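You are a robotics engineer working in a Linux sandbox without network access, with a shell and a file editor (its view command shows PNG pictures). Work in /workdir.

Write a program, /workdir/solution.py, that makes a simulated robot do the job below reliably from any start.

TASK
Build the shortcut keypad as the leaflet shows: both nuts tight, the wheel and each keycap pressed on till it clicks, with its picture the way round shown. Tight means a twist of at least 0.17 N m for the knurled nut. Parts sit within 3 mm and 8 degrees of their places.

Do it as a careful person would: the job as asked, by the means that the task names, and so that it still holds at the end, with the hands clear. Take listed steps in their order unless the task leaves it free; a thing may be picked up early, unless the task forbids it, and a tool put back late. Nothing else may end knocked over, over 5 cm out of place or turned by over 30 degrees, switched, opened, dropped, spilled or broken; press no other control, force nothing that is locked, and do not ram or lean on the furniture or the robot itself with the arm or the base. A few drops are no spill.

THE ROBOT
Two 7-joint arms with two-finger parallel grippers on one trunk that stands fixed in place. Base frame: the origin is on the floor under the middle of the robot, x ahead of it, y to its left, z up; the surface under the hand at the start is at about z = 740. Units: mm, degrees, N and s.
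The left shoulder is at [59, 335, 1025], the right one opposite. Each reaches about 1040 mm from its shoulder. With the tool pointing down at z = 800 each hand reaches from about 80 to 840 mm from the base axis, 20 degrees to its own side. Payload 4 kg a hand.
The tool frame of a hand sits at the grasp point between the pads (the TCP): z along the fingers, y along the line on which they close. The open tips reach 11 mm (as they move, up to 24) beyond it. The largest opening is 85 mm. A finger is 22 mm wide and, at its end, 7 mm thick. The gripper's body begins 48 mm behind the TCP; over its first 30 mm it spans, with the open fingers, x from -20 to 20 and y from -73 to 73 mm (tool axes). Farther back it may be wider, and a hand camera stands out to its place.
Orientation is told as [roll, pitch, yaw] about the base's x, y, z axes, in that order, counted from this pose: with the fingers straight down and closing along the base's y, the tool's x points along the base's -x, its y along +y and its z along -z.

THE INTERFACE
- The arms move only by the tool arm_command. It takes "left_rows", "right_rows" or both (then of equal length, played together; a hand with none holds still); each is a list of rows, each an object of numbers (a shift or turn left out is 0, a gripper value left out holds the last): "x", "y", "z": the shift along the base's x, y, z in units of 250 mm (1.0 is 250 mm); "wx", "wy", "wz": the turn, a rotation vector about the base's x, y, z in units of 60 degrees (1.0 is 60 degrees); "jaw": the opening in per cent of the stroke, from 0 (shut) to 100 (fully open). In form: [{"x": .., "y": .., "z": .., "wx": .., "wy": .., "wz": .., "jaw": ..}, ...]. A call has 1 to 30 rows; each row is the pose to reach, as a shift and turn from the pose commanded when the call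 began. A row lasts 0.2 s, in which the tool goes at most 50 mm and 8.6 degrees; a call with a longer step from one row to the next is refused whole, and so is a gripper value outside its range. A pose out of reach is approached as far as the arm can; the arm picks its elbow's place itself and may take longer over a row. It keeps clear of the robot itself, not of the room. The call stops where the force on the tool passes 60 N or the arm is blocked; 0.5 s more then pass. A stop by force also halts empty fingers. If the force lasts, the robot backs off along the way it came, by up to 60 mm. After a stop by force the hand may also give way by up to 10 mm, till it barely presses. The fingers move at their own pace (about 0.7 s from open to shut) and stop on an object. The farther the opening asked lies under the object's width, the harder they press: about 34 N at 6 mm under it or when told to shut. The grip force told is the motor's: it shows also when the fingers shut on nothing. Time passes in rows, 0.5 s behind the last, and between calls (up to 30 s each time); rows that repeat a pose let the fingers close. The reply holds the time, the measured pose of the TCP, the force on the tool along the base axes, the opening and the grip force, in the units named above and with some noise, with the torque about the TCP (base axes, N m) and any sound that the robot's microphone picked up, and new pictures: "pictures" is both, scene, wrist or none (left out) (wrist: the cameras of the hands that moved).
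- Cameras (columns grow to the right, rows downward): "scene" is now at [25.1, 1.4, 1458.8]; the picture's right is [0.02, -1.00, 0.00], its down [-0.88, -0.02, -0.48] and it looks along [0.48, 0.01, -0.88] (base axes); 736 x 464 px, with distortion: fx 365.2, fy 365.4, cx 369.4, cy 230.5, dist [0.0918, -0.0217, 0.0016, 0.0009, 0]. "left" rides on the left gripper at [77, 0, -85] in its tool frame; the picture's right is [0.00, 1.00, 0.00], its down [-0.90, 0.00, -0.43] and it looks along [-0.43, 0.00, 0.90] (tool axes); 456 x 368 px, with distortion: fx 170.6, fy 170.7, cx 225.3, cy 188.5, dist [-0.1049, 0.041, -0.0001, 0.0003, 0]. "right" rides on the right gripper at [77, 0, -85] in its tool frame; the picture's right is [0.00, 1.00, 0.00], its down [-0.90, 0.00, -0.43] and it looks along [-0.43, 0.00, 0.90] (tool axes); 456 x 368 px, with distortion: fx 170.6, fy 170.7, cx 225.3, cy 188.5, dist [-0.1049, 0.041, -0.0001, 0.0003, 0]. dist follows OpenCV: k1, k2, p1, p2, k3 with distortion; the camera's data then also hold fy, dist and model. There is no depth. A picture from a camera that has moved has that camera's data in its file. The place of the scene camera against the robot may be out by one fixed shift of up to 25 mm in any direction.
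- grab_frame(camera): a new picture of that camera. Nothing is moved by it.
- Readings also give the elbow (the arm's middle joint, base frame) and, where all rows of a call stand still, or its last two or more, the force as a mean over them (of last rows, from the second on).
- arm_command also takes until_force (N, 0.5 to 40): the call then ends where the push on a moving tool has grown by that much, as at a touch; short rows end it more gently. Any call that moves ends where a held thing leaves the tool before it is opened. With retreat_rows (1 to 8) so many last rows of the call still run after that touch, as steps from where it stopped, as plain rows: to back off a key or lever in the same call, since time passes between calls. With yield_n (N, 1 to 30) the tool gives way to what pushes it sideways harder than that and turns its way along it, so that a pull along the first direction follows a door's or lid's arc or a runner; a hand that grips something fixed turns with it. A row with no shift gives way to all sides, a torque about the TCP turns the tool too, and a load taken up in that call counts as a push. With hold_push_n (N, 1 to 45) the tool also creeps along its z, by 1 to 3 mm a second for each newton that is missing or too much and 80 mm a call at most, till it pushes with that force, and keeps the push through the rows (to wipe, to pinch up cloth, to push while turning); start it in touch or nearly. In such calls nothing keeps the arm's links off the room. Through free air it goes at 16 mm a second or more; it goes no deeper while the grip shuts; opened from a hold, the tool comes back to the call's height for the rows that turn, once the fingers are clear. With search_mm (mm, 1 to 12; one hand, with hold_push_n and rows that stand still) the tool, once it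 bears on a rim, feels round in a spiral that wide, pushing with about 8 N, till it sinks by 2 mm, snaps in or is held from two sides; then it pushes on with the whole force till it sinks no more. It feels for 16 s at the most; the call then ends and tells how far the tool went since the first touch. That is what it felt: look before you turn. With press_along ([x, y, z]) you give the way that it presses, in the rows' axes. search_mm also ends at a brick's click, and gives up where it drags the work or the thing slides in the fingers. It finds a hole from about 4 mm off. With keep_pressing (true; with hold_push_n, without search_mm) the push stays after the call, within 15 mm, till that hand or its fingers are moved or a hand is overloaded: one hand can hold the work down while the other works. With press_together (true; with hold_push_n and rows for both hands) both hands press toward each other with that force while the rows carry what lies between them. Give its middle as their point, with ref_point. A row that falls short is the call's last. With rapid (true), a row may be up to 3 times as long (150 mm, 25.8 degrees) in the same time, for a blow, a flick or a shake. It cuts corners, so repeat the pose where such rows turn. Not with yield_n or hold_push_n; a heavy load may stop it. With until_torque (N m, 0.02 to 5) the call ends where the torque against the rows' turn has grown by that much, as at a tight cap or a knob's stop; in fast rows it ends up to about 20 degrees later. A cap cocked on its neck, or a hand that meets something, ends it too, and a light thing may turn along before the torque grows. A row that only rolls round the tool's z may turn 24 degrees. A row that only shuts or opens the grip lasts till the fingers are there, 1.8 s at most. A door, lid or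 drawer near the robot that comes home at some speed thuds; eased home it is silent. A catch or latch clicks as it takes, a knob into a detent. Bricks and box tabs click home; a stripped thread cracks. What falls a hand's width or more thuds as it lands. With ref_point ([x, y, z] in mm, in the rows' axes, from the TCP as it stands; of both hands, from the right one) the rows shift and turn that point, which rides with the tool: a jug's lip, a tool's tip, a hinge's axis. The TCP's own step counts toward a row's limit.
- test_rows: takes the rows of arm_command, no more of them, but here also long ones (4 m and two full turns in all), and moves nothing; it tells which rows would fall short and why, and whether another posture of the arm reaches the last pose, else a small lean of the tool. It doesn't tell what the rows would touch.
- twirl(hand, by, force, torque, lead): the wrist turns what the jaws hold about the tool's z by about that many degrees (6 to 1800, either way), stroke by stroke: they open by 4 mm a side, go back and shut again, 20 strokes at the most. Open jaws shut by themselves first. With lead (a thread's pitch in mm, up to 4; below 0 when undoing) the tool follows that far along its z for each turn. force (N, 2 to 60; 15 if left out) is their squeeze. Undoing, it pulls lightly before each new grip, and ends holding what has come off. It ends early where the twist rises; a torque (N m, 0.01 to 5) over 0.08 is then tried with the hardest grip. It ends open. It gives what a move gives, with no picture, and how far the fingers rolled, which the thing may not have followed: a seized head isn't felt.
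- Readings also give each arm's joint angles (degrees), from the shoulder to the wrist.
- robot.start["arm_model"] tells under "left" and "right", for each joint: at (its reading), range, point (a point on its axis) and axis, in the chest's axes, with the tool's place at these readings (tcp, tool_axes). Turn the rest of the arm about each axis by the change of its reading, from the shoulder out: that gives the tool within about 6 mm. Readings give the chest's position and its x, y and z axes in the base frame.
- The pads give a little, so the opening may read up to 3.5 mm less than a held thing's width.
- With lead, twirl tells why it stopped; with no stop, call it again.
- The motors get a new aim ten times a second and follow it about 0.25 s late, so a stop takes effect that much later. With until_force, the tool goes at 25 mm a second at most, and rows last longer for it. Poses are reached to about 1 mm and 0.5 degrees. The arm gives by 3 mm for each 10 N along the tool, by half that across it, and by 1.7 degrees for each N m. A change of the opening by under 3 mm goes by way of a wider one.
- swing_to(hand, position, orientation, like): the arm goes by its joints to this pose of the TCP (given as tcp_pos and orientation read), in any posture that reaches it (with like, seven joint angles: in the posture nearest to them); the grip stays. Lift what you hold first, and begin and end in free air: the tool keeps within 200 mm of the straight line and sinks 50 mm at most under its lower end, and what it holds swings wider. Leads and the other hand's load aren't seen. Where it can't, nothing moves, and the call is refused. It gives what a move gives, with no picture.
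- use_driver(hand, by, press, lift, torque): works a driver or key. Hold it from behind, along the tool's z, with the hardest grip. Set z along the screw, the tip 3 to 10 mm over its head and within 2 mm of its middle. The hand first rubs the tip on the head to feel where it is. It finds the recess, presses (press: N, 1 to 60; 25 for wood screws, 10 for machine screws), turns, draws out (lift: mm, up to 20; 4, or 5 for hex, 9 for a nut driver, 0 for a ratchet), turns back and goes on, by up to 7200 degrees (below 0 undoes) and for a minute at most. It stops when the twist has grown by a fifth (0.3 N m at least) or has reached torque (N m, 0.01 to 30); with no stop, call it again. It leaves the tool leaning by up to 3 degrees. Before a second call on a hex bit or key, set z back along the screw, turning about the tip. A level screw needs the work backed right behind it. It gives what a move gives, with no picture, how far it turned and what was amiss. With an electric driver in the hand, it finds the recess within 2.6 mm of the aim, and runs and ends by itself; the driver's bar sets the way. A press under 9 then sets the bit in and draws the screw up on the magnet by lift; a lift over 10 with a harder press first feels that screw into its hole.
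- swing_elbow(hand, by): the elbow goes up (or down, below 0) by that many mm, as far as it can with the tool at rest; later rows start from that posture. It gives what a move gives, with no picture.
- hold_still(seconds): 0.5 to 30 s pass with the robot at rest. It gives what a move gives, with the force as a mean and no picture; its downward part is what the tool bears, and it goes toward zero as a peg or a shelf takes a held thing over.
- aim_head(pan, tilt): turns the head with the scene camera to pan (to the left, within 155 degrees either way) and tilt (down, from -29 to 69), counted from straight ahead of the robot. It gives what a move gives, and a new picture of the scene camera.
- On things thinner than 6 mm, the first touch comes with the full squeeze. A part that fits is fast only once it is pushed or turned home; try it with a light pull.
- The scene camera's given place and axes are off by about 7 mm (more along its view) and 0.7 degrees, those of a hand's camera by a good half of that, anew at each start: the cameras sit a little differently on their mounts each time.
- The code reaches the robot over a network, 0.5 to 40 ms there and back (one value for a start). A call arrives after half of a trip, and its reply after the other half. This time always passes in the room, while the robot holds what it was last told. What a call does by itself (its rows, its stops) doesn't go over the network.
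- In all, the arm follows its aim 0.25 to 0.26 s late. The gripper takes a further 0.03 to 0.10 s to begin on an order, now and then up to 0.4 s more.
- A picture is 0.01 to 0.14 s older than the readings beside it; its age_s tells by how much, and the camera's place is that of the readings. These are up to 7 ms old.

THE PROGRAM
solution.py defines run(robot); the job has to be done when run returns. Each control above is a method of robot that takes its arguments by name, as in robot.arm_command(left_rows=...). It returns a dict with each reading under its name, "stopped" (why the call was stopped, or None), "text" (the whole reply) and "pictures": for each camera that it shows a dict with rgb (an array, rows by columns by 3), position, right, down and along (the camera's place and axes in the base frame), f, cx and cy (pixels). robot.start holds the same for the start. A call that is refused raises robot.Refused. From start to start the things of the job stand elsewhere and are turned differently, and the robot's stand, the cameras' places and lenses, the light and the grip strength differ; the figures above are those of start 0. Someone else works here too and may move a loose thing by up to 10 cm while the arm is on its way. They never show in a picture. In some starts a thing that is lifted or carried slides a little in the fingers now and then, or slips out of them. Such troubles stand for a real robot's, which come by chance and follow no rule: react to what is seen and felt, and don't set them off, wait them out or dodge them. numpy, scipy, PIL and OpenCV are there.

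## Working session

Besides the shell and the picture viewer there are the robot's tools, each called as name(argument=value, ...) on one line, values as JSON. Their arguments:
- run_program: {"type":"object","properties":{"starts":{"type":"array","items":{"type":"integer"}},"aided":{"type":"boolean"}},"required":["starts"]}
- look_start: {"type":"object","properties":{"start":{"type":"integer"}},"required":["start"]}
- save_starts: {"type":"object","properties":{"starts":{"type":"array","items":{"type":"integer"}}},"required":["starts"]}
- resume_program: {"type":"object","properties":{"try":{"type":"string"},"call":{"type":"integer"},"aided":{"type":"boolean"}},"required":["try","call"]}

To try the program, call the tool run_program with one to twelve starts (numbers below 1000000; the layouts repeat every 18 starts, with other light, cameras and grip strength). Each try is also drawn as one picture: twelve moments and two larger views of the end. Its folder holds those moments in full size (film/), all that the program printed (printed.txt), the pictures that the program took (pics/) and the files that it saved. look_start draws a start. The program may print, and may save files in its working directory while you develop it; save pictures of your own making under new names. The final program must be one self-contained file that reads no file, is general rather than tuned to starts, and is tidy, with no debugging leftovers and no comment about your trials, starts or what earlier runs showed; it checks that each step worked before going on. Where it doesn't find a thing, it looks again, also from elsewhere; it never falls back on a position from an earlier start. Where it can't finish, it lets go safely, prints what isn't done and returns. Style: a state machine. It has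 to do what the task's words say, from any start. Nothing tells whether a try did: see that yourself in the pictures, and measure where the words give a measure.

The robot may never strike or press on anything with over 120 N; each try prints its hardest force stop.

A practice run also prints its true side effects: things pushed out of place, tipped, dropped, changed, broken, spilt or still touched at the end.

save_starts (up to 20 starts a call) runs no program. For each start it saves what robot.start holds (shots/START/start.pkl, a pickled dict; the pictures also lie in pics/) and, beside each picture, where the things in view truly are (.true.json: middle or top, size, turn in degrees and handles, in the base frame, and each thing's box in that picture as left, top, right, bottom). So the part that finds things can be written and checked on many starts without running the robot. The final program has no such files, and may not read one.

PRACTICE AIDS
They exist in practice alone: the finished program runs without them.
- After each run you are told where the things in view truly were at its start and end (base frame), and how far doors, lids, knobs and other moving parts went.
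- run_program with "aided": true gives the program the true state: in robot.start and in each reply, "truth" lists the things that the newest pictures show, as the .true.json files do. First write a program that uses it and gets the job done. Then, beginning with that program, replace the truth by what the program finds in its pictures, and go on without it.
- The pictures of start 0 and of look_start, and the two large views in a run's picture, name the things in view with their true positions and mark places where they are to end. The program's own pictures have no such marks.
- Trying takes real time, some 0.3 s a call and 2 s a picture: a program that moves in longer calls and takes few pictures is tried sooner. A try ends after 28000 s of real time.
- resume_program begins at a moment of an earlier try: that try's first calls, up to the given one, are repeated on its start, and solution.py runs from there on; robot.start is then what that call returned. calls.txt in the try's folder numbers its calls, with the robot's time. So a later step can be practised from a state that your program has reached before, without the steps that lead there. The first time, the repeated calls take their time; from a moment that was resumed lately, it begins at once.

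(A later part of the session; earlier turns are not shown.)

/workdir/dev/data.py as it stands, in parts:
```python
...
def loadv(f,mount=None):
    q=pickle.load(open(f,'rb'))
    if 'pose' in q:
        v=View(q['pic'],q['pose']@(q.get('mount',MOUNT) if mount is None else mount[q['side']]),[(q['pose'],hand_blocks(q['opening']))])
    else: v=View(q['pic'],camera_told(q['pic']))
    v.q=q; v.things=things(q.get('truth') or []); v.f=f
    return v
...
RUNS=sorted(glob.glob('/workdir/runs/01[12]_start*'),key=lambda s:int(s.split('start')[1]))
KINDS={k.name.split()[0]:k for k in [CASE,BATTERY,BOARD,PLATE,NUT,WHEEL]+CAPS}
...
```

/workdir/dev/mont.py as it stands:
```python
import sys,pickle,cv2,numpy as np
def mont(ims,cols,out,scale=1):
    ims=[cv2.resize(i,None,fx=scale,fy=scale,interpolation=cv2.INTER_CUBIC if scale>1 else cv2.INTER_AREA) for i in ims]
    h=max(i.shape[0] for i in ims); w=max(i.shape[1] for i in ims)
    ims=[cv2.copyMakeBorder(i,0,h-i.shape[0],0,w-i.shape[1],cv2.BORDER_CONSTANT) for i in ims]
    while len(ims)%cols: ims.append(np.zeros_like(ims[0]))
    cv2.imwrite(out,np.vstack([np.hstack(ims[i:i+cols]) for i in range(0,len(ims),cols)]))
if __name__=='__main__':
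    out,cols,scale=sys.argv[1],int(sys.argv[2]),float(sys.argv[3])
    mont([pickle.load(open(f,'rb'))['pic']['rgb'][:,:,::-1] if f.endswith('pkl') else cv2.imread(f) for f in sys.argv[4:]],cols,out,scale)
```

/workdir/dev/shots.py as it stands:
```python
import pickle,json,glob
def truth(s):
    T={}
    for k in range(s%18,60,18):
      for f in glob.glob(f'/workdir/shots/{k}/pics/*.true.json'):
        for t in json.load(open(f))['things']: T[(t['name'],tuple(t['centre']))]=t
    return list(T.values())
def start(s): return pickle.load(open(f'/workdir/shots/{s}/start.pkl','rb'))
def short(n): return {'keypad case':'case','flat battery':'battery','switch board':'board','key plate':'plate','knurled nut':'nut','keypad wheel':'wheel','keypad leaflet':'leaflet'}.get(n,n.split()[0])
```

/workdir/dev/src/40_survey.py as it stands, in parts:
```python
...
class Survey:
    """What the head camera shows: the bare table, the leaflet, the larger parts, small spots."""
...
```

View /workdir/tmp/lay.png

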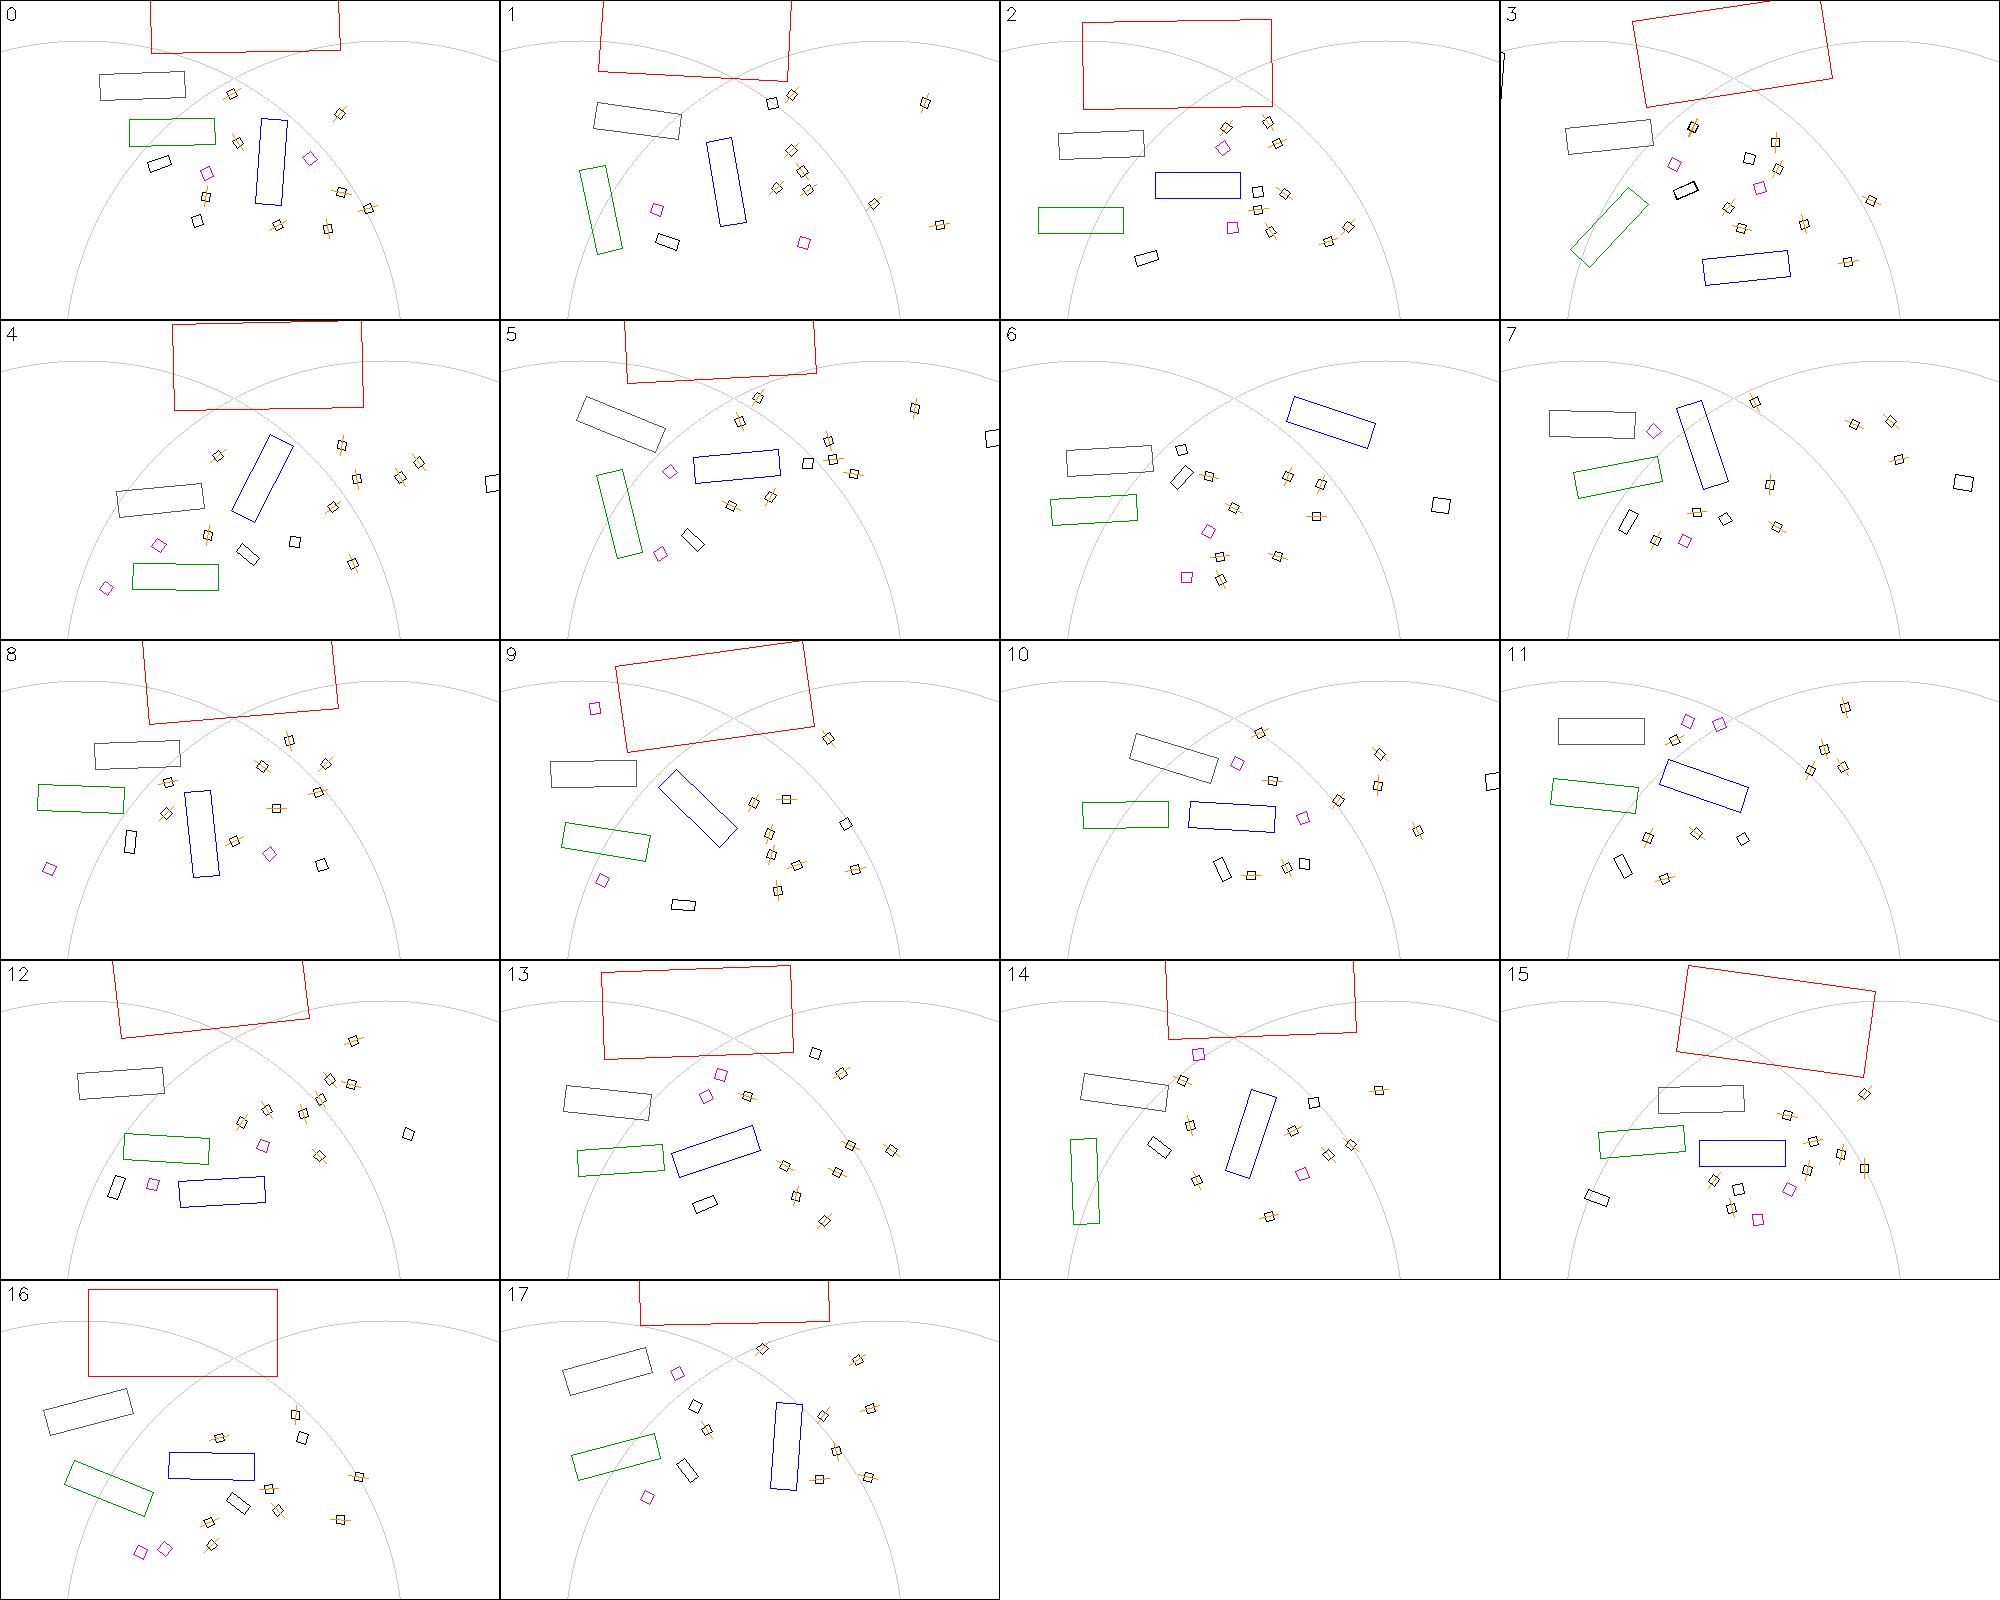

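```bash
cd /workdir/dev; python3 mont.py ../tmp/a.png 4 0.62 $(for s in 1 2 3 5 6 8 9 11 13 14 16 17; do ls ../shots/$s/pics/*scene.png; done); cat > t.py <<'EOF'
from data import *
from shots import truth
for r in RUNS:
    v=loadv(r+'/scene.pkl'); S=Survey(v,{})
    s=int(r.split('start')[1])
    print(s,[int(S.points[i][S.table[i]][:,1].max()) if S.table[i].any() else None for i in (75,125,175,225,275)],int(S.points[S.table][:,0].min()),[(t['name'],t['centre'],t['size']) for t in truth(s) if short(t['name']) not in list(KINDS)+['leaflet','pastels','putty']][:2])
EOF
python3 t.py
```

```text
1 [382, 382, 382, 384, 384] 252 []
2 [440, 442, 442, 442, 440] 204 []
3 [416, 416, 414, 414, 412] 180 [('lid', [650.0, 620.0, 908.0], [202.0, 202.0, 34.0])]
4 [378, 378, 378, 378, 376] 200 []
5 [378, 380, 382, 382, 384] 288 []
6 [504, 508, 510, 512, 514] 256 []
7 [None, 486, 486, 486, 484] 302 []
8 [452, 454, 454, 454, 454] 254 []
9 [472, 474, 474, 474, 474] 202 []
11 [None, 468, 468, 468, 468] 308 []
13 [406, 408, 408, 408, 406] 182 []
15 [376, 376, 376, 378, 378] 202 []
16 [470, 472, 472, 472, 472] 210 []
17 [None, 412, 412, 412, 412] 304 []
```

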